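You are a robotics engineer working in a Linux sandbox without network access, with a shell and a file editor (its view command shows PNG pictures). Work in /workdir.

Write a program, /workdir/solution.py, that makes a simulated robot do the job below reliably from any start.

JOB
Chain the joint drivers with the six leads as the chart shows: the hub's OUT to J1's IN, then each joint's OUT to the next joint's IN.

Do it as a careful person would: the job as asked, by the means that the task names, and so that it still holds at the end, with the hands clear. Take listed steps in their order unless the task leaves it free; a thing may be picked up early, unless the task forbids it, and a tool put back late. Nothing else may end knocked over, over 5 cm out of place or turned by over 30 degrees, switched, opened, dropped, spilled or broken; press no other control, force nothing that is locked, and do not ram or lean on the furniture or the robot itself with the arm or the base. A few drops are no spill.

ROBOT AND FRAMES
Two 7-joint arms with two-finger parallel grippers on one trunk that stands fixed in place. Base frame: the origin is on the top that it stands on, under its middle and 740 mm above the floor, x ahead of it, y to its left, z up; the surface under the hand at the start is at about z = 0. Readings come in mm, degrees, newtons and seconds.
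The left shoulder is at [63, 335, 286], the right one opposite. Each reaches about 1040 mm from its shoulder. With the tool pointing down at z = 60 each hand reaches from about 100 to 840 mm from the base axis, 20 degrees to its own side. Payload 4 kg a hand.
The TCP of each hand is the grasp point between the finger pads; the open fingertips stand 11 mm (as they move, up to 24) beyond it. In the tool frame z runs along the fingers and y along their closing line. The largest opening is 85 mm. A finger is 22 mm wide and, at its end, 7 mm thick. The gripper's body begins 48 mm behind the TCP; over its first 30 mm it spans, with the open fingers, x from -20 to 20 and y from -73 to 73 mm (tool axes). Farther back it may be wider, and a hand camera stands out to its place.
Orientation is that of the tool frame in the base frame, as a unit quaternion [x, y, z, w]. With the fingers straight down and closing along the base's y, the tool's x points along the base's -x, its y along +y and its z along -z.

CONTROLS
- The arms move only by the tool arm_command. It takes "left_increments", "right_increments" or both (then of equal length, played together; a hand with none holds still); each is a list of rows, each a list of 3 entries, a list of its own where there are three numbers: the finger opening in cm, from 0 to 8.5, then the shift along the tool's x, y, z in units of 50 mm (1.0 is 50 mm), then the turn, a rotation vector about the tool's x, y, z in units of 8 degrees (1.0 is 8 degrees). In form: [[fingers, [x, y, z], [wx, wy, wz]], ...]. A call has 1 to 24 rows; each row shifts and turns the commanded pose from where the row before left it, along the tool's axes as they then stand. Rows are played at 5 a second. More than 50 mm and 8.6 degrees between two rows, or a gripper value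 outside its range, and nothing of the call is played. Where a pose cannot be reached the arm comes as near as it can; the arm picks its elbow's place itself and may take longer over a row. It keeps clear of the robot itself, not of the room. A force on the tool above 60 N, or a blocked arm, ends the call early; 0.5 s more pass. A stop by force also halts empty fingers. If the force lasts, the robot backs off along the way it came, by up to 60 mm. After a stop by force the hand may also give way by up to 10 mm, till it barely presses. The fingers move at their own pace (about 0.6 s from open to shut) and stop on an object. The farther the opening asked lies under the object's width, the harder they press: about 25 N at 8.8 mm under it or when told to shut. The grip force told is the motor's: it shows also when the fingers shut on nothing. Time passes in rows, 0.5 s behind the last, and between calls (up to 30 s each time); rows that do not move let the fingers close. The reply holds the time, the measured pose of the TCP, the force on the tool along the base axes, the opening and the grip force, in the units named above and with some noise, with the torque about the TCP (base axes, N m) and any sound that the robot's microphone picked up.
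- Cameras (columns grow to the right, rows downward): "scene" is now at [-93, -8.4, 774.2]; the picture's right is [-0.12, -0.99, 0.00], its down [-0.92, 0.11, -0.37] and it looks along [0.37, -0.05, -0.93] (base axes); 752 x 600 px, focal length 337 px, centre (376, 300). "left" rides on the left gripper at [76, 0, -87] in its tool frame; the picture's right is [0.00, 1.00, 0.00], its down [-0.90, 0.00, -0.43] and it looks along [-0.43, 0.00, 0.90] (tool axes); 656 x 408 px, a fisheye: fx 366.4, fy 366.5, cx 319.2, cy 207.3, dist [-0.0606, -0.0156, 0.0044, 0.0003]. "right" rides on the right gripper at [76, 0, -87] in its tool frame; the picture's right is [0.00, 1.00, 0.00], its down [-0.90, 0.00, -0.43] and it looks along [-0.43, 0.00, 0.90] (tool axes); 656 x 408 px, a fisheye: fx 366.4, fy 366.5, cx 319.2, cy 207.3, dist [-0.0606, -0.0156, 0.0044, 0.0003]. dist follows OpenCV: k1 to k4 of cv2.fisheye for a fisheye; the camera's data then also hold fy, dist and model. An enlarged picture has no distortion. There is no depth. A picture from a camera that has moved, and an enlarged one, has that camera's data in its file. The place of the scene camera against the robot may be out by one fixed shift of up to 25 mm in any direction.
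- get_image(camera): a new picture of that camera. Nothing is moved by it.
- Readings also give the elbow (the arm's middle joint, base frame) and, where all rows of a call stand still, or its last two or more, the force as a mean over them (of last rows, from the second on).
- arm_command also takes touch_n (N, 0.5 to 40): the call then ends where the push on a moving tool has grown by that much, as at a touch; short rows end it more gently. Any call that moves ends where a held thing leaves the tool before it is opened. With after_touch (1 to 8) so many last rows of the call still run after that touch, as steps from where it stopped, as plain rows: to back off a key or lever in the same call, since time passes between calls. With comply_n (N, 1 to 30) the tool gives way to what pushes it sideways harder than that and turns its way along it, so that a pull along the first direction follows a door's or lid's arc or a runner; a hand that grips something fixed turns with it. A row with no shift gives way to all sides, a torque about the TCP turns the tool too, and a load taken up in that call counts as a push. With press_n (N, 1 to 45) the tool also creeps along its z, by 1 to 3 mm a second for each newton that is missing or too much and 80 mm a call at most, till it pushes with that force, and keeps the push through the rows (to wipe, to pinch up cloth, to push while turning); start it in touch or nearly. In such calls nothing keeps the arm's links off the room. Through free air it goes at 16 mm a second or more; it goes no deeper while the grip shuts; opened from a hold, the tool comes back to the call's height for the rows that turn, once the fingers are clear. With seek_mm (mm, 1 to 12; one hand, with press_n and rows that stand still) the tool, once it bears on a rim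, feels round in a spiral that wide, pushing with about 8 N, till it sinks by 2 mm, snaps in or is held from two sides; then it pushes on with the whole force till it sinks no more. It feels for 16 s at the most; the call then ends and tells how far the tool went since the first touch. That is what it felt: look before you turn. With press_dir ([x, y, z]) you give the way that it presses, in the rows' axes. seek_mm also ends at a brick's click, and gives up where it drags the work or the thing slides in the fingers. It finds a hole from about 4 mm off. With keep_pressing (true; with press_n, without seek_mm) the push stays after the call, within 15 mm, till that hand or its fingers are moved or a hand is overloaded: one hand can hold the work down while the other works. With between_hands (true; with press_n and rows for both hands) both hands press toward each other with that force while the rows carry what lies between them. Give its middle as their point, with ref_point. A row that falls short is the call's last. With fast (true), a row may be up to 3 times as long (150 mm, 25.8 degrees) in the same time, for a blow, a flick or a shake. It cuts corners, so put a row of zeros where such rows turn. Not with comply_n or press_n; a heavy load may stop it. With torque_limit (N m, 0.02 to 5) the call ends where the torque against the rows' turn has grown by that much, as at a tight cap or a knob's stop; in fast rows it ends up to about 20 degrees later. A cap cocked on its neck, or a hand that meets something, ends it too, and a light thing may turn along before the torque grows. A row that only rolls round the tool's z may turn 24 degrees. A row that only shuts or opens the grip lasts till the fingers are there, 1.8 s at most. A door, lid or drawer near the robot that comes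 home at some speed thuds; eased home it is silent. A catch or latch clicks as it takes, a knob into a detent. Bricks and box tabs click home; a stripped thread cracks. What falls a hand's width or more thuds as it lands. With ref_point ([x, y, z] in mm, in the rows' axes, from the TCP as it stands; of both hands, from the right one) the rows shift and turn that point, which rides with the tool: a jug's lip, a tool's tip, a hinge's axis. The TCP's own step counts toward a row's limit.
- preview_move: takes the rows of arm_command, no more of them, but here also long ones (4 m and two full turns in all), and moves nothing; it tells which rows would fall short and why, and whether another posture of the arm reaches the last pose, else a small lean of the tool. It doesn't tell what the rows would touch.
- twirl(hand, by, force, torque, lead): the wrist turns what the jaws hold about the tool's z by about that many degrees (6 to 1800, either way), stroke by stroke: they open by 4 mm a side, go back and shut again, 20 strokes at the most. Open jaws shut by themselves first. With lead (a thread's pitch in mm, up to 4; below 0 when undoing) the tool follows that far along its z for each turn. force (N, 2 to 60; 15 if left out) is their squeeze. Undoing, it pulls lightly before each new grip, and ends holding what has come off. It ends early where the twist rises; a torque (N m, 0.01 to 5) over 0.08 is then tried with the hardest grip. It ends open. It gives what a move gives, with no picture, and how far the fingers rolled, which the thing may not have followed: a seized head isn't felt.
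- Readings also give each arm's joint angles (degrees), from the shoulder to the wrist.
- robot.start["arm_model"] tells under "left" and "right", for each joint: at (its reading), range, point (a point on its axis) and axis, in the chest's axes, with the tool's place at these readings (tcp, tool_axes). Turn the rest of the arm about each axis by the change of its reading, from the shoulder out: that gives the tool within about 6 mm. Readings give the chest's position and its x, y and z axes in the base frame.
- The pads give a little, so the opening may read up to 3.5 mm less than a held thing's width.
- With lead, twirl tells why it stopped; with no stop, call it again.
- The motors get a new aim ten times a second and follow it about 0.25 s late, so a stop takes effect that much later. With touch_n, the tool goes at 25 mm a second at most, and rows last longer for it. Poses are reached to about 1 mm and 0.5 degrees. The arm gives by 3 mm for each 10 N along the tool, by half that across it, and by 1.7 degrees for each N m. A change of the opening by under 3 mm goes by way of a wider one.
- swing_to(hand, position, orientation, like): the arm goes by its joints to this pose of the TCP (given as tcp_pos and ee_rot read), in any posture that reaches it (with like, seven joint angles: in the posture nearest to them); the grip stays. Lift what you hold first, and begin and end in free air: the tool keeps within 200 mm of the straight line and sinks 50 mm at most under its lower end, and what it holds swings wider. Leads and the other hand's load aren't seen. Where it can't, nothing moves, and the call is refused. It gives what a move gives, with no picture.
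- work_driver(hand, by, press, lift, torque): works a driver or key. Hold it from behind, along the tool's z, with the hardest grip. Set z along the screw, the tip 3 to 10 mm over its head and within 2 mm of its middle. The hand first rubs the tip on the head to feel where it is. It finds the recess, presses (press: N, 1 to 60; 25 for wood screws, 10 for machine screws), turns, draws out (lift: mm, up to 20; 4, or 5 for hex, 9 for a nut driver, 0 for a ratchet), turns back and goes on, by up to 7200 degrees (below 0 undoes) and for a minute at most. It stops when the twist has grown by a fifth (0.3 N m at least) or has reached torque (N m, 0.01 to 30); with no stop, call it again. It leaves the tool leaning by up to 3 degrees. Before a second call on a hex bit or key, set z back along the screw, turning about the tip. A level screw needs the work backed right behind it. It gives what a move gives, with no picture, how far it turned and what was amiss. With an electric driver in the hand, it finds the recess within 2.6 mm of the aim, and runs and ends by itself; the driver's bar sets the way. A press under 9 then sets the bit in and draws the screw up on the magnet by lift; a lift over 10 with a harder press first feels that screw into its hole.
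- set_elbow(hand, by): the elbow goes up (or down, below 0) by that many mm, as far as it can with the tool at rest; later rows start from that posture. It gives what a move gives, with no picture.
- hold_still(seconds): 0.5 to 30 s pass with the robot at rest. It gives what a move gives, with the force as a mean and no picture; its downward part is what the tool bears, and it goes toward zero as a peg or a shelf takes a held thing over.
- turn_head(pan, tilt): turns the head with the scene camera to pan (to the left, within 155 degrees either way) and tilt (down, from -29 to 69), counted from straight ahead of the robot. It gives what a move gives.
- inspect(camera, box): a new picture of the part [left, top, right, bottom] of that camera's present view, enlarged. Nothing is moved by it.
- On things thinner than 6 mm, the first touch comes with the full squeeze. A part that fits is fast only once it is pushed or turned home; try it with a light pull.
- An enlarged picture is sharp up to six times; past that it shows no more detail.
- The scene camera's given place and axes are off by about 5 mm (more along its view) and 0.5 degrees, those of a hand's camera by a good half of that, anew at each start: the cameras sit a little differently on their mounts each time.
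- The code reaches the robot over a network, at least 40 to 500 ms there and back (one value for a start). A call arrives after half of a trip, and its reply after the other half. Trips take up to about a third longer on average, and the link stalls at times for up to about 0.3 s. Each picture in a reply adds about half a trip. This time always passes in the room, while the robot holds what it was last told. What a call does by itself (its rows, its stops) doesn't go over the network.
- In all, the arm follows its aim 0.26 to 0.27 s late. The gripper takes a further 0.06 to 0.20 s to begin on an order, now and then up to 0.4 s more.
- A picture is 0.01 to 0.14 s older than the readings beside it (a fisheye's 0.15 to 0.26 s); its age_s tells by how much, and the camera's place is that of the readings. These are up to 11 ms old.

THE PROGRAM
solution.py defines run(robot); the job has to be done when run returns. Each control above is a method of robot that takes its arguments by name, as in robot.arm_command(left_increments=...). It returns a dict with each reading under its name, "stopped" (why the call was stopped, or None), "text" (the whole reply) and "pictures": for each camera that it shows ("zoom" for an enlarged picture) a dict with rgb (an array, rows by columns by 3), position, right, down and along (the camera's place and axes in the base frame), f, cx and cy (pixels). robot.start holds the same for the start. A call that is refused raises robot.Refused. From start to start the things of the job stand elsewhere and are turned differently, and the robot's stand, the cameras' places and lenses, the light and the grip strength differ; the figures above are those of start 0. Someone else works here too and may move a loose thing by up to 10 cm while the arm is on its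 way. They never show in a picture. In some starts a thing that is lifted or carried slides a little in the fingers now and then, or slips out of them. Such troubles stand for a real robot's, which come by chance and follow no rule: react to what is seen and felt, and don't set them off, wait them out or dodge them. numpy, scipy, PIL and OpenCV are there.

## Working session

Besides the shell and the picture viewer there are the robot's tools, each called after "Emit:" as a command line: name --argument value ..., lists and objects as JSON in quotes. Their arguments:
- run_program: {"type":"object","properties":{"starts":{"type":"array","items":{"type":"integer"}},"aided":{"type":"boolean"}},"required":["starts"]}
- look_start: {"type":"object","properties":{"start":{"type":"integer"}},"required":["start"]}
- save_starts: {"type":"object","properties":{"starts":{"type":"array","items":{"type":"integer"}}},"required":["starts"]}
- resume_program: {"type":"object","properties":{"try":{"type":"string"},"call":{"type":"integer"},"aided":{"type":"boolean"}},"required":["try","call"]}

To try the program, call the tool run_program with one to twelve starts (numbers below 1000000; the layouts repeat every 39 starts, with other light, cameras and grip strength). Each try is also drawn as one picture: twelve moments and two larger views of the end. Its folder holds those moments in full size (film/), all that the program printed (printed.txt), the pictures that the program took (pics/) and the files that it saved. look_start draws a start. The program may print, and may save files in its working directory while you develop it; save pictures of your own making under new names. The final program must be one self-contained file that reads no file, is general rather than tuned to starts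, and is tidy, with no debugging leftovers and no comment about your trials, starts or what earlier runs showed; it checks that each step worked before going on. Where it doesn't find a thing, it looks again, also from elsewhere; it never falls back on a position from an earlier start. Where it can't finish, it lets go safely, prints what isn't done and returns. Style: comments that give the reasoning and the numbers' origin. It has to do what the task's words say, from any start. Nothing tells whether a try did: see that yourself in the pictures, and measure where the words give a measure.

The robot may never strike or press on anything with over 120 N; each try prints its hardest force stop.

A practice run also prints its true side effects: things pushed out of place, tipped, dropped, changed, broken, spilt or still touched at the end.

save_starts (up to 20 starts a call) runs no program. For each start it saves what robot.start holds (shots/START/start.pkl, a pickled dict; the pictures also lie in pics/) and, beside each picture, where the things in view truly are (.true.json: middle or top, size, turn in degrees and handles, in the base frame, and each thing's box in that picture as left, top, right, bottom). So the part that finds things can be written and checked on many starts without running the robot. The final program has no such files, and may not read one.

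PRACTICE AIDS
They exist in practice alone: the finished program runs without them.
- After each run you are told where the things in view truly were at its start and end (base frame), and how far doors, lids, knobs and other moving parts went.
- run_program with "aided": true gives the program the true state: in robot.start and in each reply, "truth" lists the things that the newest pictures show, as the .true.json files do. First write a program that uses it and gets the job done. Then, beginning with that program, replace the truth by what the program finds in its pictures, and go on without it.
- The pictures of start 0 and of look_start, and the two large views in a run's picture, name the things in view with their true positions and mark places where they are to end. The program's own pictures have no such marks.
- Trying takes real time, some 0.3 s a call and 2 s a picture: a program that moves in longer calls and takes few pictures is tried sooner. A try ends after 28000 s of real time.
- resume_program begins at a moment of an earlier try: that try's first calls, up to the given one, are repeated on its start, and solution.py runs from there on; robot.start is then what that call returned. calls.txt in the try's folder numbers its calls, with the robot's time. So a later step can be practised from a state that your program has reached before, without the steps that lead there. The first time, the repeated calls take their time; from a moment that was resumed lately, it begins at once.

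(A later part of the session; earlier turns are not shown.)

```bash
cd /workdir && ls && wc -l src/*.py && cat build.sh && cat src/p1_head.py
```

```text
bak
build.sh
cam.py
ed.py
ends.py
lg.sh
lib0.py
lib1.py
main.py
mo.py
pics
runs
shots
sm.py
solution.py
src
start0
tmp
   77 src/dev.py
   99 src/p1_head.py
  464 src/p2_see.py
  294 src/p3_arm.py
  730 src/p4_job.py
 1664 total
#!/bin/bash
cd /workdir
cat src/p1_head.py src/p2_see.py src/p3_arm.py src/p4_job.py > main.py
if [ "$1" = final ]; then cp main.py solution.py; else
(cat main.py; echo; echo "DEV_TRACE='plug_in locate plan pick insert put_down proud push_home measure_row slide_out look_closely fetch ease_in start_over take_hold'.split(); DEV_LIMIT=${LIMIT:-850}"; cat src/dev.py; [ -n "$1" ] && cat $1) > solution.py; fi
python3 -c "compile(open('solution.py').read(),'s','exec')"
"""Chain the joint drivers: HUB OUT to J1 IN, then each joint's OUT to the next one's IN.

The scene camera reads the labels on the boxes. The hand cameras measure the sockets and
the plugs. Each plug is gripped from above, carried over the leads that are already in,
and pushed into its socket until it snaps. Lengths are in mm, angles in degrees, and
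places in the base frame, whose z = 0 is the bench.
"""
from collections import namedtuple
from itertools import combinations, dropwhile, product

import cv2
import numpy as np
from scipy.optimize import linear_sum_assignment
from scipy.spatial.transform import Rotation

# The chart, top to bottom. A socket is (box, port).
BOXES = ["HUB", "J1", "J2", "J3", "J4", "J5", "J6"]
LINKS = [((a, "OUT"), (b, "IN")) for a, b in zip(BOXES, BOXES[1:])]

# The boxes, as measured in the hand cameras' pictures. IN lies left of a driver's middle
# and OUT right of it; the hub's one socket is in its middle.
BOX_PITCH, BOX_TOP = 86.0, 68.0
SOCKET_Z, SOCKET_ASIDE = 40.0, 18.0
SOCKET_SIZE = (14.0, 11.0)
LABEL_BEHIND_FACE = 42.0

# A plug, measured likewise. Its origin is the middle of the body's front, which meets the
# box when the plug is home. x points out through the metal nose. Each part is
# (rear x, front x, rear half width, front half width, rear half height, front half height).
NOSE = (0.0, 12.0, 6.0, 6.0, 4.5, 4.5)
BODY = (-24.0, 0.0, 7.4, 7.4, 6.2, 6.2)
BOOT = (-34.0, -24.0, 2.8, 4.4, 2.0, 3.0)
TAIL = (-42.0, -34.0, 2.0, 2.0, 1.0, 1.0)
LYING_Z, REAR = 6.7, 24

# The gripper: half a finger's width, how far the tips stand beyond the TCP when the fingers
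# are nearly shut, and where the camera sees the seam between the shut pads end.
PAD_HALF, TIP, SEAM_END = 11.0, 23.5, 21.5
# The hand camera's given place in tool axes, and its line of sight to that end.
CAMERA = np.array([76.0, 0.0, -87.0])
SIGHT = (PAD_HALF, 0.0, SEAM_END) - CAMERA
# Wide enough to pass a plug with 3.5 mm to spare, narrow enough to fit between two sockets' plugs.
OPENING = 22.0

# The head's mast stands on the origin: a round foot, a flat bracket that juts out over the
# bench (two opposite corners), and the pole. The arms stand on round feet too.
FOOT_RADIUS, MAST_RADIUS = 50.0, 28.0
BRACKET = ((-30.0, -34.0, 88.0), (76.0, 34.0, 107.0))
FEET = ((0.0, 0.0, 0.0), (60.0, 330.0, 0.0), (60.0, -330.0, 0.0))

# Colours as (log red/green, log blue/green), less the same for the bench's wood, which
# takes out brightness and colour cast. Each runs from its palest look to its deepest.
COLOURS = {
    "wood": ((-0.01, 0.02), (0.14, -0.11)),
    "orange": ((0.33, -0.35), (1.00, -1.20)),
    "red": ((0.38, 0.20), (1.30, 0.10)),
    "white": ((-0.12, 0.20), (-0.24, 0.36)),
    "blue": ((-0.42, 0.58), (-0.85, 1.10)),
    "yellow": ((-0.10, -0.30), (-0.05, -1.30)),
    "green": ((-0.45, -0.03), (-1.20, -0.45)),
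    "purple": ((0.10, 0.65), (0.40, 1.20)),
}
LEADS = [name for name in COLOURS if name not in ("wood", "orange")]

# The print on the boxes' tops, 2 mm to a character: HUB, J, and the digits 1 to 6.
FONT = """
###..###.###..###.#######. .....###. .###. ..#####.. .#####.. ...#####. ########. ..####..
###..###.###..###.######## .....###. ####. .#######. #######. ..######. ########. .######.
###..###.###..###.###..### .....###. ####. .#######. ######## ..######. ########. ########
###..###.###..###.###..### .....###. ####. ####.#### ###..### ..######. ###...... ###..###
###..###.###..###.###..### .....###. ####. ####.#### ##...### ..######. ###...... ###..##.
###..###.###..###.###..### .....###. .###. ####.#### ....#### .#######. #######.. ###.....
########.###..###.#######. .....###. .###. .....###. ...####. .###.###. ########. ######..
########.###..###.######.. .....###. .###. .....###. ...####. .##..###. ####.###. #######.
########.###..###.#######. .....###. .###. ....####. ...##### .##..###. .#...###. ########
###..###.###..###.###..### ###..###. .###. ...####.. ....#### ###..###. .....###. ###..###
###..###.###..###.###..### ###..###. .###. ...###... ###..### ###..###. ###..###. ###..###
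###..###.###..###.###..### ###..###. .###. ..###.... ###..### ######### ###..###. ###..###
###..###.###..###.###..### ###..###. .###. .####.... ###..### ######### ###..###. ###..###
###..###.########.######## ########. .###. .####.... ######## ######### ########. ########
###..###.########.######## .#######. .###. ######### #######. .....###. ########. #######.
###..###..######..#######. .######.. .###. ######### .######. .....###. .######.. .######.
"""

Plug = namedtuple("Plug", "colour x y z heading score")


def turn(axis, degrees):
    return Rotation.from_euler(axis, degrees, degrees=True).as_matrix()


def wrap(degrees):
    return (degrees + 180.0) % 360.0 - 180.0


def place(plug):
    return np.array([plug.x, plug.y, plug.z])
```

```bash
cd /workdir && cat src/p3_arm.py
```

```text
# ---------------------------------------------------------------------------- moving

class GaveUp(Exception):
    """The job can't go on; the message says why."""


# With all angles zero the fingers point down and close along y. Pitch leans the wrist ahead.
Pose = namedtuple("Pose", "point yaw pitch roll", defaults=[0.0])
DOWN = np.diag([-1.0, 1.0, -1.0])


def tool_axes(pose):
    return turn("ZXY", [pose.yaw, pose.roll, pose.pitch]) @ DOWN


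def pose_of(point, axes):
    yaw, roll, pitch = Rotation.from_matrix(axes @ DOWN).as_euler("ZXY", degrees=True)
    return Pose(point, yaw, pitch, roll)


def pivoted(pose, plug, axis, degrees):
    """The pose turned about one of a plug's axes through the tip of its nose."""
    own, tip = turn("z", plug.heading), on_plug(plug, [NOSE[1], 0.0, 0.0])
    matrix = own @ turn(axis, degrees) @ own.T
    return pose_of(tip + matrix @ (pose.point - tip), matrix @ tool_axes(pose))


def shifted(pose, by):
    return pose._replace(point=np.add(pose.point, by))


def drawn_back(pose, mm):
    return shifted(pose, -mm * tool_axes(pose)[:, 2])


class Arm:
    """One arm with its gripper and camera.

    Rows count from the commanded pose, not the measured one, so that pose is kept as the aim.
    """

    def __init__(self, job, hand):
        self.job, self.hand = job, hand
        self.side = 1 if hand == "left" else -1
        self.opening = 85.0
        self.camera_error = np.zeros(3)
        self.aim = self.point, self.axes
        model = job.robot.start["arm_model"][hand]
        joints = np.array(model["point"], float)
        self.shoulder = joints[1] + job.robot.start["chest position"]
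        self.wrist_length = np.linalg.norm(model["tcp"] - joints[5])

    def reading(self, name):
        return np.array(self.job.readings[f"{self.hand}_{name}"], float)

    @property
    def point(self):
        return self.reading("tcp_pos")

    @property
    def axes(self):
        return Rotation.from_quat(self.reading("ee_rot")).as_matrix()

    @property
    def width(self):
        return float(self.reading("grip_width"))

    @property
    def pose(self):
        return pose_of(*self.aim)

    def unwound(self, yaw):
        """The last joint can't pass its stop, which lies a quarter turn toward the other arm."""
        return wrap(yaw - 90 * self.side) + 90 * self.side

    def may_reach(self, pose, margin=0.0):
        """A first sieve, by what the robot's previews allow.

        The elbow's range leaves 250 to 731 mm from shoulder to wrist. The camera has to stay
        100 mm from the other arm's first axis, the gripper and the wrist 117 mm.
        """
        wrist, *parts = pose.point + np.array(
            [(0, 0, -self.wrist_length), (54, 0, -122), (0, 0, -106), (0, 0, -250)]) @ tool_axes(pose).T
        room = np.linalg.norm((parts - self.shoulder * (1, -1, 1))[:, :2], axis=1) - (100, 117, 117)
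        return 250 + margin < np.linalg.norm(wrist - self.shoulder) < 731 - margin and room.min() > margin

    def steps(self, path, step, swing):
        """Poses along straight lines from the aim through the path, at most so many mm and degrees apart."""
        for start, goal in zip([self.pose, *path], path):
            a, b = (np.array([*p.point, self.unwound(p.yaw), p.pitch, p.roll]) for p in (start, goal))
            count = int(max(np.linalg.norm(b[:3] - a[:3]) / step, np.linalg.norm(b[3:] - a[3:]) / swing)) + 1
            for between in np.linspace(a, b, count + 1)[1:]:
                yield Pose(between[:3], *between[3:])

    def rows(self, path, step, swing):
        rows, (point, axes) = [], self.aim
        for pose in self.steps(path, step, swing):
            twist = Rotation.from_matrix(axes.T @ tool_axes(pose)).as_rotvec(degrees=True)
            rows.append([self.opening / 10, ((pose.point - point) @ axes / 50).tolist(), (twist / 8).tolist()])
            point, axes = pose.point, tool_axes(pose)
        return rows

    def still(self, count):
        return [[self.opening / 10, [0.0] * 3, [0.0] * 3]] * count

    def play(self, rows, **options):
        """Play rows, 24 to a call. False if something stopped them."""
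        for first in range(0, len(rows), 24):
            if self.job.call("arm_command", **{f"{self.hand}_increments": rows[first:first + 24]},
                             **options)["stopped"]:
                self.aim = self.point, self.axes
                return False
        return True

    def allows(self, *path):
        """Whether the path is clear of the room, which the robot doesn't know, and within its reach."""
        if not all(is_clear(pose, self.job.row) for pose in self.steps(path, 25, 20)):
            return False
        rows = self.rows(path, 2000, 100)
        return "fall short" not in self.job.robot.preview_move(**{f"{self.hand}_increments": rows})["text"]

    def route(self, *path):
        """The poses to pass on the way to a path, or None if there is no way.

        Close to the mast or the other arm the hand has no room to turn, so it may have to go by the middle.
        """
        middle = (240, self.side * np.clip(self.side * path[0].point[1], -170, 60), 170)
        for way in ([], [self.pose._replace(point=middle), path[0]._replace(point=middle)]):
            if self.allows(*way, *path):
                return way
        return None

    def go(self, *path, step=35, **options):
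        """Move through the poses. True if the hand got to the last one."""
        point, axes = np.array(path[-1].point, float), tool_axes(path[-1])

        def arrived():
            # Poses are reached to 1 mm and 0.5 degrees.
            twist = np.degrees(Rotation.from_matrix(self.axes.T @ axes).magnitude())
            return np.linalg.norm(self.point - point) < 1.8 and twist < 1.2

        for _ in range(2):
            if not self.play(self.rows(path, step, 7) + self.still(1), **options):
                return False
            if arrived() or self.play(self.still(1)) and arrived():
                self.aim = point, axes
                return True
            # The hand isn't just late: the aim has gone astray.
            self.aim, path = (self.point, self.axes), path[-1:]
        return np.linalg.norm(self.point - point) < 4

    def press(self, direction, newtons, seconds, path=(), **options):
        """Creep along a direction of the base frame till the hand pushes with this force, then ease off.

        The push is kept up while the hand goes through the path.
        """
        way = (direction @ self.axes).tolist()
        self.play(self.still(round(5 * seconds)) + self.rows(path, 4, 2), press_n=newtons, press_dir=way, **options)
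        # The arm is springy: at 22 N its aim lies 15 mm beyond the hand, and would stay there.
        self.play(self.still(6), press_n=1.5, press_dir=way)
        self.aim = self.point, self.axes

    def fingers(self, opening):
        self.opening = opening
        self.play(self.still(4))

    def rise(self, z):
        if self.point[2] < z - 5:
            self.go(shifted(self.pose, [0, 0, z - self.point[2]]))

    def swing(self, pose, like):
        """Change posture in free air. False if the robot refuses."""
        try:
            self.job.call("swing_to", hand=self.hand, position=[float(v) for v in pose.point], like=like,
                          orientation=Rotation.from_matrix(tool_axes(pose)).as_quat().tolist())
        except self.job.robot.Refused:
            return False
        self.aim = self.point, self.axes
        return np.linalg.norm(self.point - pose.point) < 20

    def park(self):
        """Out to the arm's own side, clear of the other arm and of the scene camera's view."""
        # A swing may sink by 50 mm, and the chart is 270 mm tall. It bulges toward the wall
        # behind the chart, unless the hand is first drawn in as close to the shoulder as it will end.
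        self.rise(200)
        outward = (self.point - self.shoulder) * (1, 1, 0)
        x, y, _ = self.shoulder + outward * 370 / np.linalg.norm(outward)
        self.go(Pose((max(x, 230), y, 380), 0, 0))
        return any(self.swing(Pose((x, 600 * self.side, 380), 90 * self.side, 0), [-45, 10, 0, 80, 0, 90, 135])
                   for x in (330, 260, 400))

    def unpark(self):
        """In front of the trunk, elbow up."""
        return any(self.swing(Pose((x, 0, 340), 0, 0), [60, 10, 0, 100, 0, 70, 120]) for x in (230, 280))

    def picture(self, around=None, size=120):
        """A picture from the hand's camera, whole or enlarged round a point."""
        picture = Picture(self.job.robot.get_image(camera=self.hand)["pictures"][self.hand], self.axes @ self.camera_error)
        return picture if around is None else self.job.enlarge(self.hand, picture, [around], size / 2)

    def calibrate(self):
        """Correct the camera's place by the look of the shut fingers; another place gives another background."""
        self.opening = 0.0
        for y in (0, -60, 60):
            self.go(Pose((200, y, 240), 0, 0))
            self.fingers(0.0)
            error = mount_error(self.picture(self.point + self.axes @ [PAD_HALF, 0, 5]), self.point, self.axes)
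            if error is not None and np.linalg.norm(error) < 10:
                self.camera_error += error
                return

    def finger_outlines(self):
        """For each finger, points round its pad and round its links."""
        inner = self.width / 2
        pad = [(x, y, z) for x in (-13, 13) for y in (inner - 2, inner + 16) for z in (TIP + 2, -30)]
        links = [(x, y, z) for x in (-22, 22) for y in (inner - 6, inner + 45) for z in (-13, -50)]
        return [self.point + np.multiply(part, (1, side, 1)) @ self.axes.T
                for part in (pad, links) for side in (-1, 1)]


def hand_points():
    """Points some 10 mm apart on the hand's outline, in tool axes."""
    # Pads, finger links, the gripper's body and the wrist as (half x, half y, z).
    sections = np.array([(11, 20, TIP), (11, 27, 15), (11, 27, -9), (19.5, 40, -14.5), (20, 60, -48),
                         (45, 60, -78), (45, 45, -130), (48, 48, -200), (48, 48, -360)])
    steps = np.linspace(-1, 1, 7)
    square = np.array([(a, b, 1) for a in steps for b in steps if 1 in (abs(a), abs(b))])
    rings = np.linspace(sections[:-1], sections[1:], 4).reshape(-1, 1, 3) * square
    camera = np.mgrid[50:101:12.5, -28:29:14, -112:-71:20].reshape(3, -1).T
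    return np.vstack([rings.reshape(-1, 3), camera])


def is_clear(pose, row, seated=(), opening=OPENING, outline=hand_points()):
    """Whether the hand there stays off the bench, the mast, the boxes, their plugs and the chart."""
    points = pose.point + outline @ tool_axes(pose).T
    x, y, z = points.T
    ahead, left, _ = row.local(points).T
    low, high = np.array(BRACKET)
    hits = [z < 0.5,
            np.hypot(x, y) < np.where(z < high[2], FOOT_RADIUS, MAST_RADIUS) + 5,
            ((points > low - 5) & (points < high + 5)).all(1),
            # The boxes stand on a flat rail, which juts out at both ends.
            (ahead > -0.5) & (ahead < 65) & (np.abs(left) < np.where(z < 12, 325, 305)) & (z < BOX_TOP + 1),
            # The chart stands 124 mm behind the boxes' fronts and leans back.
            (ahead > 110 + 0.45 * z) & (z < 290)]
    beside_plugs = (ahead > BOOT[0]) & (np.abs(z - SOCKET_Z) < 8)
    hits += [beside_plugs & (np.abs(left - row.aside(socket)) < 8 + (opening - OPENING) / 2) for socket in seated]
    return not np.any(hits)


class Grip(namedtuple("Grip", "back pitch reverse roll wide high", defaults=[0, False, 0.0])):
    """A way to hold a plug.

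    back: how far behind its origin the fingertips close. pitch: how far the wrist leans toward its nose.
    reverse: whether the hand's camera is ahead of the fingers. roll: how far the wrist leans to the right.
    wide: whether the fingers come wide open. high: by how much they were kept from coming all the way down.
    """

    @property
    def on_body(self):
        return 8 < self.back < 25

    @property
    def on_cable(self):
        return self.back > 25

    @property
    def opening(self):
        # A plug's place is known to about 3 mm, so the narrow opening is for where there is no more room.
        return (11.0 if self.on_cable else OPENING) + 10 * self.wide

    @property
    def awkwardness(self):
        return (abs(self.pitch) / 10 + abs(self.roll) + 3 * self.reverse + 1.5 * (not self.wide)
                + self.on_body * (self.back - 14) / 6)

    def pose(self, plug):
        # Upright tips stop 5 mm over the bench and so pass over a 4 mm cable that lies there.
        # A leaning pad dips with one corner; the cable itself needs lower tips.
        dip = np.sin(np.radians(np.abs([self.pitch, self.roll]))) @ (PAD_HALF, OPENING / 2 + 7)
        height = max(1.5 if self.on_cable else 5.0, 2.0 + dip)
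        if self.back == REAR and 10 < self.pitch < 25:
            # Held this high, the plug can go home while the leaning fingers' links pass over the box's edge.
            height = 0.45 * self.pitch
        tips = on_plug(plug, [-self.back, 0.0, height + self.high - LYING_Z])
        way = -1 if self.reverse else 1
        return drawn_back(Pose(tips, plug.heading + 180 * self.reverse, way * self.pitch, way * self.roll), TIP)


# The grips that may suit a socket, the easiest first.
PUSHING_GRIPS = sorted((Grip(back, pitch, reverse) for back in (14, 17, REAR) for pitch in (0, 10, -10, 15, 22)
                        for reverse in (False, True)), key=lambda grip: grip.awkwardness)
```

```bash
cd /workdir && sed -n 1,380p src/p4_job.py
```

```text
# ---------------------------------------------------------------------------- the job

# One way to handle a plug. If it isn't direct, the plug is only brought to where it is handier.
Move = namedtuple("Move", "cost arm plug handle socket grip direct")


class Job:
    # Loose plugs travel with their axis this high: over the seated ones and their cables.
    CARRY_Z = 72.0
    # From this height a whole lead, 370 mm long when it hangs, clears them too.
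    FETCH_Z = 410.0
    # A lead that lies this far from its link would drag its other plug through them.
    FAR = 280.0
    # A plain move costs 5 and one among hanging cables 50. A plug that takes more than this is stuck.
    PATIENCE = 110.0

    def __init__(self, robot):
        self.robot, self.readings = robot, robot.start
        self.arms = [Arm(self, "right"), Arm(self, "left")]
        self.arm = None         # the arm at work; the other one is parked
        self.hands = self.arms  # the arms that may take the present lead from where it lies
        self.row = None
        self.loose = {colour: [] for colour in LEADS}   # the loose plugs as last seen
        self.seated = {}        # socket: colour of the plug that is home in it
        self.leads = {}         # link: colour of its lead
        self.tried = []         # the moves so far, so that one which changed nothing isn't repeated
        self.laid = []          # likewise the spots on which plugs were laid down
        self.pushes = {}        # socket: the arms and grips that suit it
        self.effort = 0.0       # the cost of the moves since a plug last went in
        self.rolls = 0          # how often a plug was found on its side
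        self.sounds = []

    def call(self, control, **arguments):
        self.readings = getattr(self.robot, control)(**arguments)
        self.sounds += [line for line in self.readings["text"].splitlines() if line.startswith("heard")]
        return self.readings

    def heard(self, sound):
        """Whether that sound has come since it was last asked for."""
        count = len(self.sounds)
        self.sounds = [line for line in self.sounds if sound not in line]
        return len(self.sounds) < count

    def enlarge(self, camera, picture, points, margin):
        """An enlarged picture of the part of this one that holds the points."""
        pixels, size = picture.pixel(points), picture.rgb.shape[1::-1]
        low = np.clip(pixels.min(0) - margin, 0, np.subtract(size, 40))
        high = np.clip(pixels.max(0) + margin, low + 40, size)
        reply = self.robot.inspect(camera=camera, box=[int(v) for v in (*low, *high)])
        return Picture(reply["pictures"]["zoom"], picture.eye - picture.data["position"])

    def use(self, arm):
        """Bring this arm in, after parking the other."""
        if arm is self.arm:
            return
        if self.arm is not None and not self.arm.park():
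            raise GaveUp(f"the {self.arm.hand} arm can't get out of the way")
        self.arm = arm
        if not arm.unpark():
            raise GaveUp(f"the {arm.hand} arm can't get to the bench")

    def look_from(self, pose):
        """A picture from this pose over the bench, or from as near to it as the hand gets."""
        # Each arm works best across the trunk.
        if self.arm is None or pose.point[1] * self.arm.side > 200:
            self.use(self.arms[0] if pose.point[1] > 0 else self.arms[1])
        arm, middle = self.arm, np.array([240, -100 * self.arm.side, pose.point[2] + 20])
        arm.rise(110)
        arm.opening = 85.0
        for share in np.linspace(0, 1, 9):
            view = shifted(pose, share * (middle - pose.point))
            way = arm.route(view) if arm.may_reach(view, 12) else None
            if way is not None:
                break
        else:
            arm.rise(300)
            arm.unpark()
            way = []
        arm.go(*way, view)
        return arm.picture()

    def look_down(self, x, y, height, pitch=15):
        """A picture with the camera over this point. Leant by 15 degrees it looks nearly straight down."""
        pose = Pose(np.array([max(x, 90), y, height]), 0, pitch)
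        return self.look_from(shifted(pose, -tool_axes(pose) @ CAMERA))

    def look_at_row(self, aside, height=150):
        """Over the boxes' fronts the sockets show in the middle of the picture, clear of the fingers."""
        return self.look_from(Pose(self.row.point(-10, aside, height), self.row.yaw, 0))

    # ------------------------------------------------------------------ finding things

    def read_labels(self):
        """The rough row and the scene picture that it was read from."""
        for head in (None, (0, 62), (-20, 55), (20, 55)):
            if head:
                self.call("turn_head", pan=head[0], tilt=head[1])
            whole = Picture(self.robot.get_image(camera="scene")["pictures"]["scene"])
            scene = self.enlarge("scene", whole, [(x, y, 0) for x in (0, 400) for y in (-480, 380)], 5)
            rough = read_row(scene) or read_row(whole)
            if rough:
                return rough, scene
        raise GaveUp("the labels of the boxes can't be read")

    def measure_row(self):
        """Measure the sockets with both hands' cameras, which calibrates these as well."""
        for height in (150, 190):
            sightings = []
            for arm in self.arms[::-1]:
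                self.use(arm)
                arm.calibrate()
                pictures = [self.look_at_row(-across * arm.side - self.row.middle[1], height) for across in (-110, 30, 170)]
                error = -SIGHT / SIGHT[2] * height_error(pictures, self.row)
                arm.camera_error += error
                for picture in pictures:
                    picture.eye += arm.axes @ error
                    sightings += find_sockets(picture, self.row).items()
            row = fit_row(self.row, sightings)
            if row:
                return row
        raise GaveUp("the sockets can't be made out")

    def find_things(self):
        self.row, scene = self.read_labels()
        row = self.measure_row()
        # The row also shows how far the scene camera is out, so its picture gives the leads' places.
        scene.eye, self.row = scene.eye + row.middle - self.row.middle, row
        finder = self.finder(scene, (90, -50), (380, 1000))
        for colour in LEADS:
            self.loose[colour] = finder.find(colour, 1.0)[:2]
            if not self.loose[colour]:
                self.locate(colour)

    def finder(self, picture, middle, size, step=1.0):
        """A PlugFinder for the bench, blind to the boxes, the seated plugs and the robot itself."""
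        plan = Plan(picture, (*middle, LYING_Z), size, step)
        plan.hide([self.row.point(x, y, z) for x in (0, 65) for y in (-320, 320) for z in (0, BOX_TOP)])
        for socket in self.seated:
            plan.hide(on_plug(self.row.seated(socket), corners((-30, 0, 9, 9, 7, 7))))
        ring = FOOT_RADIUS * np.array([turn("z", angle)[:, 0] for angle in range(0, 360, 30)])
        for foot in FEET:
            plan.hide(np.vstack([foot + ring, foot + ring + (0, 0, 30)]))
        if picture.eye[2] > BRACKET[1][2] + 30:
            plan.hide([(x, y, z) for x, _, _ in BRACKET for _, y, _ in BRACKET for _, _, z in BRACKET])
        if picture.eye[2] < 600:
            for outline in self.arm.finger_outlines():
                plan.hide(outline)
        return PlugFinder(plan, wood_tint(picture, self.row))

    def locate(self, colour):
        """A lead's loose plugs and the view that shows them; it looks further till it has them."""
        face, wanted = self.row.middle[0], 2 - list(self.seated.values()).count(colour)
        # A lead that hasn't been seen yet is most likely hidden by the mast.
        expected = np.mean([p.y for p in self.loose[colour]] or 0.0)
        sweep = sorted(range(-300, 301, 150), key=lambda y: abs(y - expected))
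        # Upright, the camera sees to the foot of the boxes; leant by 35 degrees it looks back past the mast.
        views = ([(face - 105, expected, 15), (face - 80, expected - 60, 0), (150, expected + 60, 35)]
                 + [(x, y, pitch) for x, pitch in ((face - 105, 15), (150, 35), (face - 80, 0)) for y in sweep])
        best = [], None
        for count, (x, y, pitch) in enumerate(views):
            finder = self.finder(self.look_down(x, y, 320, pitch), (110, y), (380, 600))
            best = max(best, (finder.find(colour)[:wanted], finder), key=lambda found: len(found[0]))
            if len(best[0]) == wanted or best[0] and count >= 2:
                self.loose[colour] = best[0]
                return best
        raise GaveUp(f"no loose {colour} plug can be found")

    def look_closely(self, plug):
        """The plug seen from straight above, where hanging cables show in their true places, or None."""
        x, y, _ = on_plug(plug, [-25, 0, 0])
        finder = self.finder(self.look_down(x, y, 240), (x - 20, y), (240, 300), 0.7)
        near = [p for p in finder.find(plug.colour, 0.25) if gap(p, plug) < 20]
        return self.clutter(finder, min(near, key=lambda p: gap(p, plug))) if near else None

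    def clutter(self, finder, plug):
        # A lead that is plugged in keeps within 70 mm of its two sockets, left and right.
        spans = {colour: self.span(link) + (-70, 70)
                 for link, colour in self.leads.items() if any(socket in self.seated for socket in link)}
        return Clutter(finder, plug, spans)

    def span(self, link):
        return np.sort([self.row.seated(socket).y for socket in link])

    def buried(self, plug, link):
        """Under how many of the links before this one a plug lies; one just beside it counts in part."""
        # A lead that is plugged in reaches about 150 mm out from the boxes.
        near = np.clip((self.row.local(place(plug))[0] + 190) / 40, 0, 1)
        return near * sum(np.clip(min(plug.y - low, high - plug.y) / 50 + 0.7, 0, 1)
                          for low, high in map(self.span, LINKS[:LINKS.index(link)]))

    def travel(self, link, colour):
        return abs(np.mean([p.y for p in self.loose[colour]]) - self.span(link).mean())

    def choose_lead(self, link):
        """The free lead for this link, such that the leads still to come don't get buried under it.

        That matters more than a short way: a buried lead is hard to grip and ends up woven into the others.
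        """
        links = [other for other in LINKS if other not in self.leads]
        colours = [colour for colour in LEADS if colour not in self.leads.values()]

        def cost(other, colour):
            way = self.travel(other, colour) / self.FAR
            buried = np.mean([self.buried(plug, other) for plug in self.loose[colour]])
            # For the last link the bench is free, so a far lead can be lifted out and brought over whole.
            return 0.2 + buried / 2 if way > 1 and other == LINKS[-1] else 2 * way ** 4 + buried

        _, choice = linear_sum_assignment([[cost(other, colour) for colour in colours] for other in links])
        return colours[choice[links.index(link)]]

    def proud(self, picture, socket, colour):
        """How far the plug in this socket stands out from home, or None if there is none."""
        home = self.row.seated(socket, colour)
        plan = Plan(picture, body_middle(home), (90, 60), 0.5, home.heading)
        return PlugFinder(plan, wood_tint(picture, self.row)).proud(home)

    # ------------------------------------------------------------------ planning a move

    def grips(self, clutter):
        """(cost, handle, grip) for the ways to grip a lying plug."""
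        plug, options = clutter.plug, []
        vain = [move for move in self.tried if gap(move.plug, plug) < 10]
        for handle, back in clutter.holds():
            tips = on_plug(handle, [-back, 0, 0])
            # A poor fit means that the plug lies askew or on its twin; then the cable is the safer hold.
            base = 4 + back / 20 if back > REAR else 4 * (back < 8) + 12 * (plug.score < 0.6)
            base += sum(5 * (np.linalg.norm(on_plug(m.handle, [-m.grip.back, 0, 0]) - tips) < 12) for m in vain)
            for pitch, wide in product((0, 10, -10, 15, 22, -20, 30, 40, 50), (True, False)):
                cost = base + clutter.in_the_way(handle, Grip(back, pitch, False, wide=wide))
                # Only a hand that leans sideways gets at a plug beyond an arm's foot; the plug tilts to fit it.
                rolls = (0, -10, 10, -18, 18) if back < 15 and not wide else (0,)
                for grip in (Grip(back, pitch, reverse, roll, wide) for reverse in (False, True) for roll in rolls):
                    again = sum(2 * (m.grip[1:3] == grip[1:3]) + (m.grip.wide == wide) for m in vain)
                    options.append((cost + grip.awkwardness + again, handle, grip))
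        return options

    def approach(self, grip, handle):
        """Poses from above the hanging cables down to the grasp."""
        return [drawn_back(grip.pose(handle), mm) for mm in (60, 30, 0)]

    def gets_at(self, arm, grip, handle, margin=0.0):
        return all(arm.may_reach(pose, margin) and is_clear(pose, self.row, self.seated, grip.opening)
                   for pose in self.approach(grip, handle))

    def carry(self, grip, plug, goal):
        """Poses that lift a held plug, carry it and lower it to the goal."""
        lift, over = self.CARRY_Z - plug.z, goal._replace(z=self.CARRY_Z)
        up = drawn_back(grip.pose(plug), lift) if grip.pitch > 25 else shifted(grip.pose(plug), [0, 0, lift])
        # The straight way to a socket right before an arm's foot would graze that foot.
        tight = any(np.hypot(goal.x - x, goal.y - y) < 160 for x, y, _ in FEET[1:])
        return [up, *map(grip.pose, [over._replace(y=plug.y)] * tight + [over, goal])]

    def before(self, socket):
        """A plug lined up with the socket, its nose 5 mm short of it."""
        return drawn_out(self.row.seated(socket), 17)

    def inserts(self, arm, grip, socket):
        """Whether this grip suits the push into the socket; the nose jams if it leans."""
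        poses = [grip.pose(self.before(socket)), grip.pose(self.row.seated(socket))]
        return grip.on_body and not grip.roll and all(arm.may_reach(pose) and is_clear(pose, self.row) for pose in poses)

    def hemmed(self, plug):
        """How closely a lying plug is shut in between the boxes and a seated plug, from 0 to 1."""
        ahead, left, _ = self.row.local(place(plug))
        nearest = min((abs(left - self.row.aside(socket)) for socket in self.seated), default=np.inf)
        return np.clip((ahead + 70) / 25, 0, 1) * np.clip((90 - nearest) / 30, 0, 1)

    def pairings(self, plugs, link, far):
        """(plug, socket, cost). The lead's left leg goes to the left, so that it doesn't twist into a loop."""
        sockets = sorted((s for s in link if s not in self.seated), key=self.row.aside)
        if len(plugs) < len(sockets):
            sockets = [min(sockets, key=lambda s: abs(self.row.seated(s).y - plugs[0].y))]
        if len(plugs) == 1:
            return [(plugs[0], sockets[0], 0.0)]
        # The legs are compared half way to the bend, since the plugs themselves may lie crossed.
        plugs = sorted(plugs, key=lambda p: drawn_out(p, 85).y)
        pairings = []
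        for plug, twin, socket, outward in zip(plugs, plugs[::-1], sockets, (-1, 1)):
            # The first plug has to draw away from its twin, or it pushes that one ahead of it and ends up over it.
            # Even so the twin creeps toward the boxes, which may leave the fingers no room.
            spread = outward * (self.row.seated(socket).y - twin.y)
            cost = np.clip(90 - spread, 0, 120) / 2 + 8 * self.hemmed(twin)
            if far:
                # Carried by its leading leg, a lead trails its other plug toward the open middle of the bench.
                cost = 30.0 * (spread < 0)
            pairings.append((plug, socket, cost))
        return pairings

    def plan(self, choices):
        """The cheapest move that the robot can make, and the way to it, given (clutter, socket, cost)."""
        def hopeless(move):
            return (not self.gets_at(move.arm, move.grip, move.handle)
                    or move.direct and not self.inserts(move.arm, move.grip, move.socket))

        moves = [Move(cost + extra + 8 * (not direct), arm, clutter.plug, handle, socket, grip, direct)
                 for clutter, socket, extra in choices for cost, handle, grip in self.grips(clutter)
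                 for arm in self.hands for direct in {False, grip.on_body}]
        # Only the arm at work can be asked what it reaches. A change of arms takes 15 s, so each weighs more.
        change = 2.5
        while moves := list(dropwhile(hopeless, sorted(moves, key=lambda m: m.cost + change * (m.arm is not self.arm)))):
            _, arm, plug, handle, socket, grip, direct = moves[0]
            change += 3 * (arm is not self.arm)
            self.use(arm)
            path = self.approach(grip, handle)
            if direct:
                path += self.carry(grip, plug, self.before(socket)) + [grip.pose(self.row.seated(socket))]
            way = arm.route(*path)
            if way is not None:
                return moves[0], way
            # Grips that differ only by a few mm along the plug stand or fall together.
            moves = [m for m in moves if abs(m.grip.back - grip.back) > 10
                     or (m.arm, m.handle, m.grip[1:4], m.direct) != (arm, handle, grip[1:4], direct)]
        raise GaveUp(f"no hand gets at the {choices[0][0].plug.colour} plug")

    def pushing_grips(self, socket):
        """(arm, grip) for the ways to push the present lead into the socket, the easiest first."""
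        if socket not in self.pushes:
            self.pushes[socket] = [(arm, grip) for grip in PUSHING_GRIPS for arm in self.arms
                                   if self.inserts(arm, grip, socket)]
        return [(arm, grip) for arm, grip in self.pushes[socket] if arm in self.hands]

    def handiness(self, spot, socket):
        """The cost of taking a plug from this spot to the socket."""
        # The margin allows for the plug springing back a little when it is let go.
        return next((grip.awkwardness for arm, grip in self.pushing_grips(socket) or product(self.hands, PUSHING_GRIPS)
                     if self.gets_at(arm, grip, spot, 12)), 25)

    def spots(self, colour, anchor=None):
        """Places for a plug in front of the row. If its twin is plugged in, the cable turns it away from that."""
        points = [self.row.point(ahead, left, LYING_Z) for ahead in range(-35, -136, -20) for left in range(-320, 321, 16)]
        return [Plug(colour, x, y, z, self.row.yaw + (np.clip((y - anchor.y) / 4, -40, 40) if anchor else 0), 0.0)
                for x, y, z in points]

    # ------------------------------------------------------------------ handling a plug

    def pick(self, move, way):
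        """Close the fingers on the plug or its cable. Returns the move as it then stands, or None if they miss."""
        arm, grip = move.arm, move.grip
        above, _, grasp = self.approach(grip, move.handle)
        arm.opening = grip.opening
        if not arm.go(*way, above):
            return None
        # A plug that has been laid down may lie on another one and hide it; fingers low down would take both.
        laid = any(spot.colour == move.plug.colour for spot in self.laid)
        if laid and grip.on_body and arm.go(shifted(grasp, [0, 0, 15]), step=5, touch_n=6):
            arm.fingers(9.0)
            if arm.width > 12:
                arm.fingers(0.0)
                return move._replace(direct=False)
            arm.fingers(grip.opening)
        if not arm.go(grasp, step=5, touch_n=6):
            if 5 < arm.point[2] - grasp.point[2] < 10 and not grip.on_cable:
                # A fingertip stands on a plug. Feeling round for the gap shifts that plug, and maybe this one.
                arm.press(DOWN[:, 2], 6, 1.0, seek_mm=5)
                arm.go(grasp, step=5, touch_n=6)
                move = move._replace(direct=False)
            high = arm.point[2] - grasp.point[2]
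            if high > (3 if grip.on_cable else 5):
                return None
            move = move._replace(grip=grip._replace(high=high), direct=move.direct and high < 3.5)
        arm.fingers(0.0)
        # The body measures 13 by 15 mm and 19.6 across its corners. One cable reads up to 3.5 mm, two over 6.
        return move if (0.5 < arm.width < 4.8 if grip.on_cable else 8.0 < arm.width < 20.5) else None

    def slide_out(self, move, clutter):
        """Slide the held plug over the bench, out from under other leads. Returns the move from there on."""
        _, arm, plug, handle, socket, grip, _ = move
        options = []
        for angle in range(-100, 101, 25):
            for length in (20, 35, 50, 70):
                dx, dy, _ = -length * turn("z", handle.heading + angle)[:, 0]
                spot, goal = (p._replace(x=p.x + dx, y=p.y + dy) for p in (plug, handle))
                if self.gets_at(arm, grip, goal):
                    # Pulled sideways by a long stretch of cable, the plug lags behind.
                    cost = clutter.in_the_way(handle, grip._replace(wide=False), goal) + abs(angle) * grip.back / 2000
                    cost += (clutter.covers(spot, grip.back) / 5 if move.direct
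                             else self.handiness(spot, socket) + clutter.crowding(spot))
                    options.append((cost + length / 30, spot, goal._replace(z=LYING_Z + 2)))
        for _, spot, goal in sorted(options)[:6]:
            if arm.allows(grip.pose(goal)):
```

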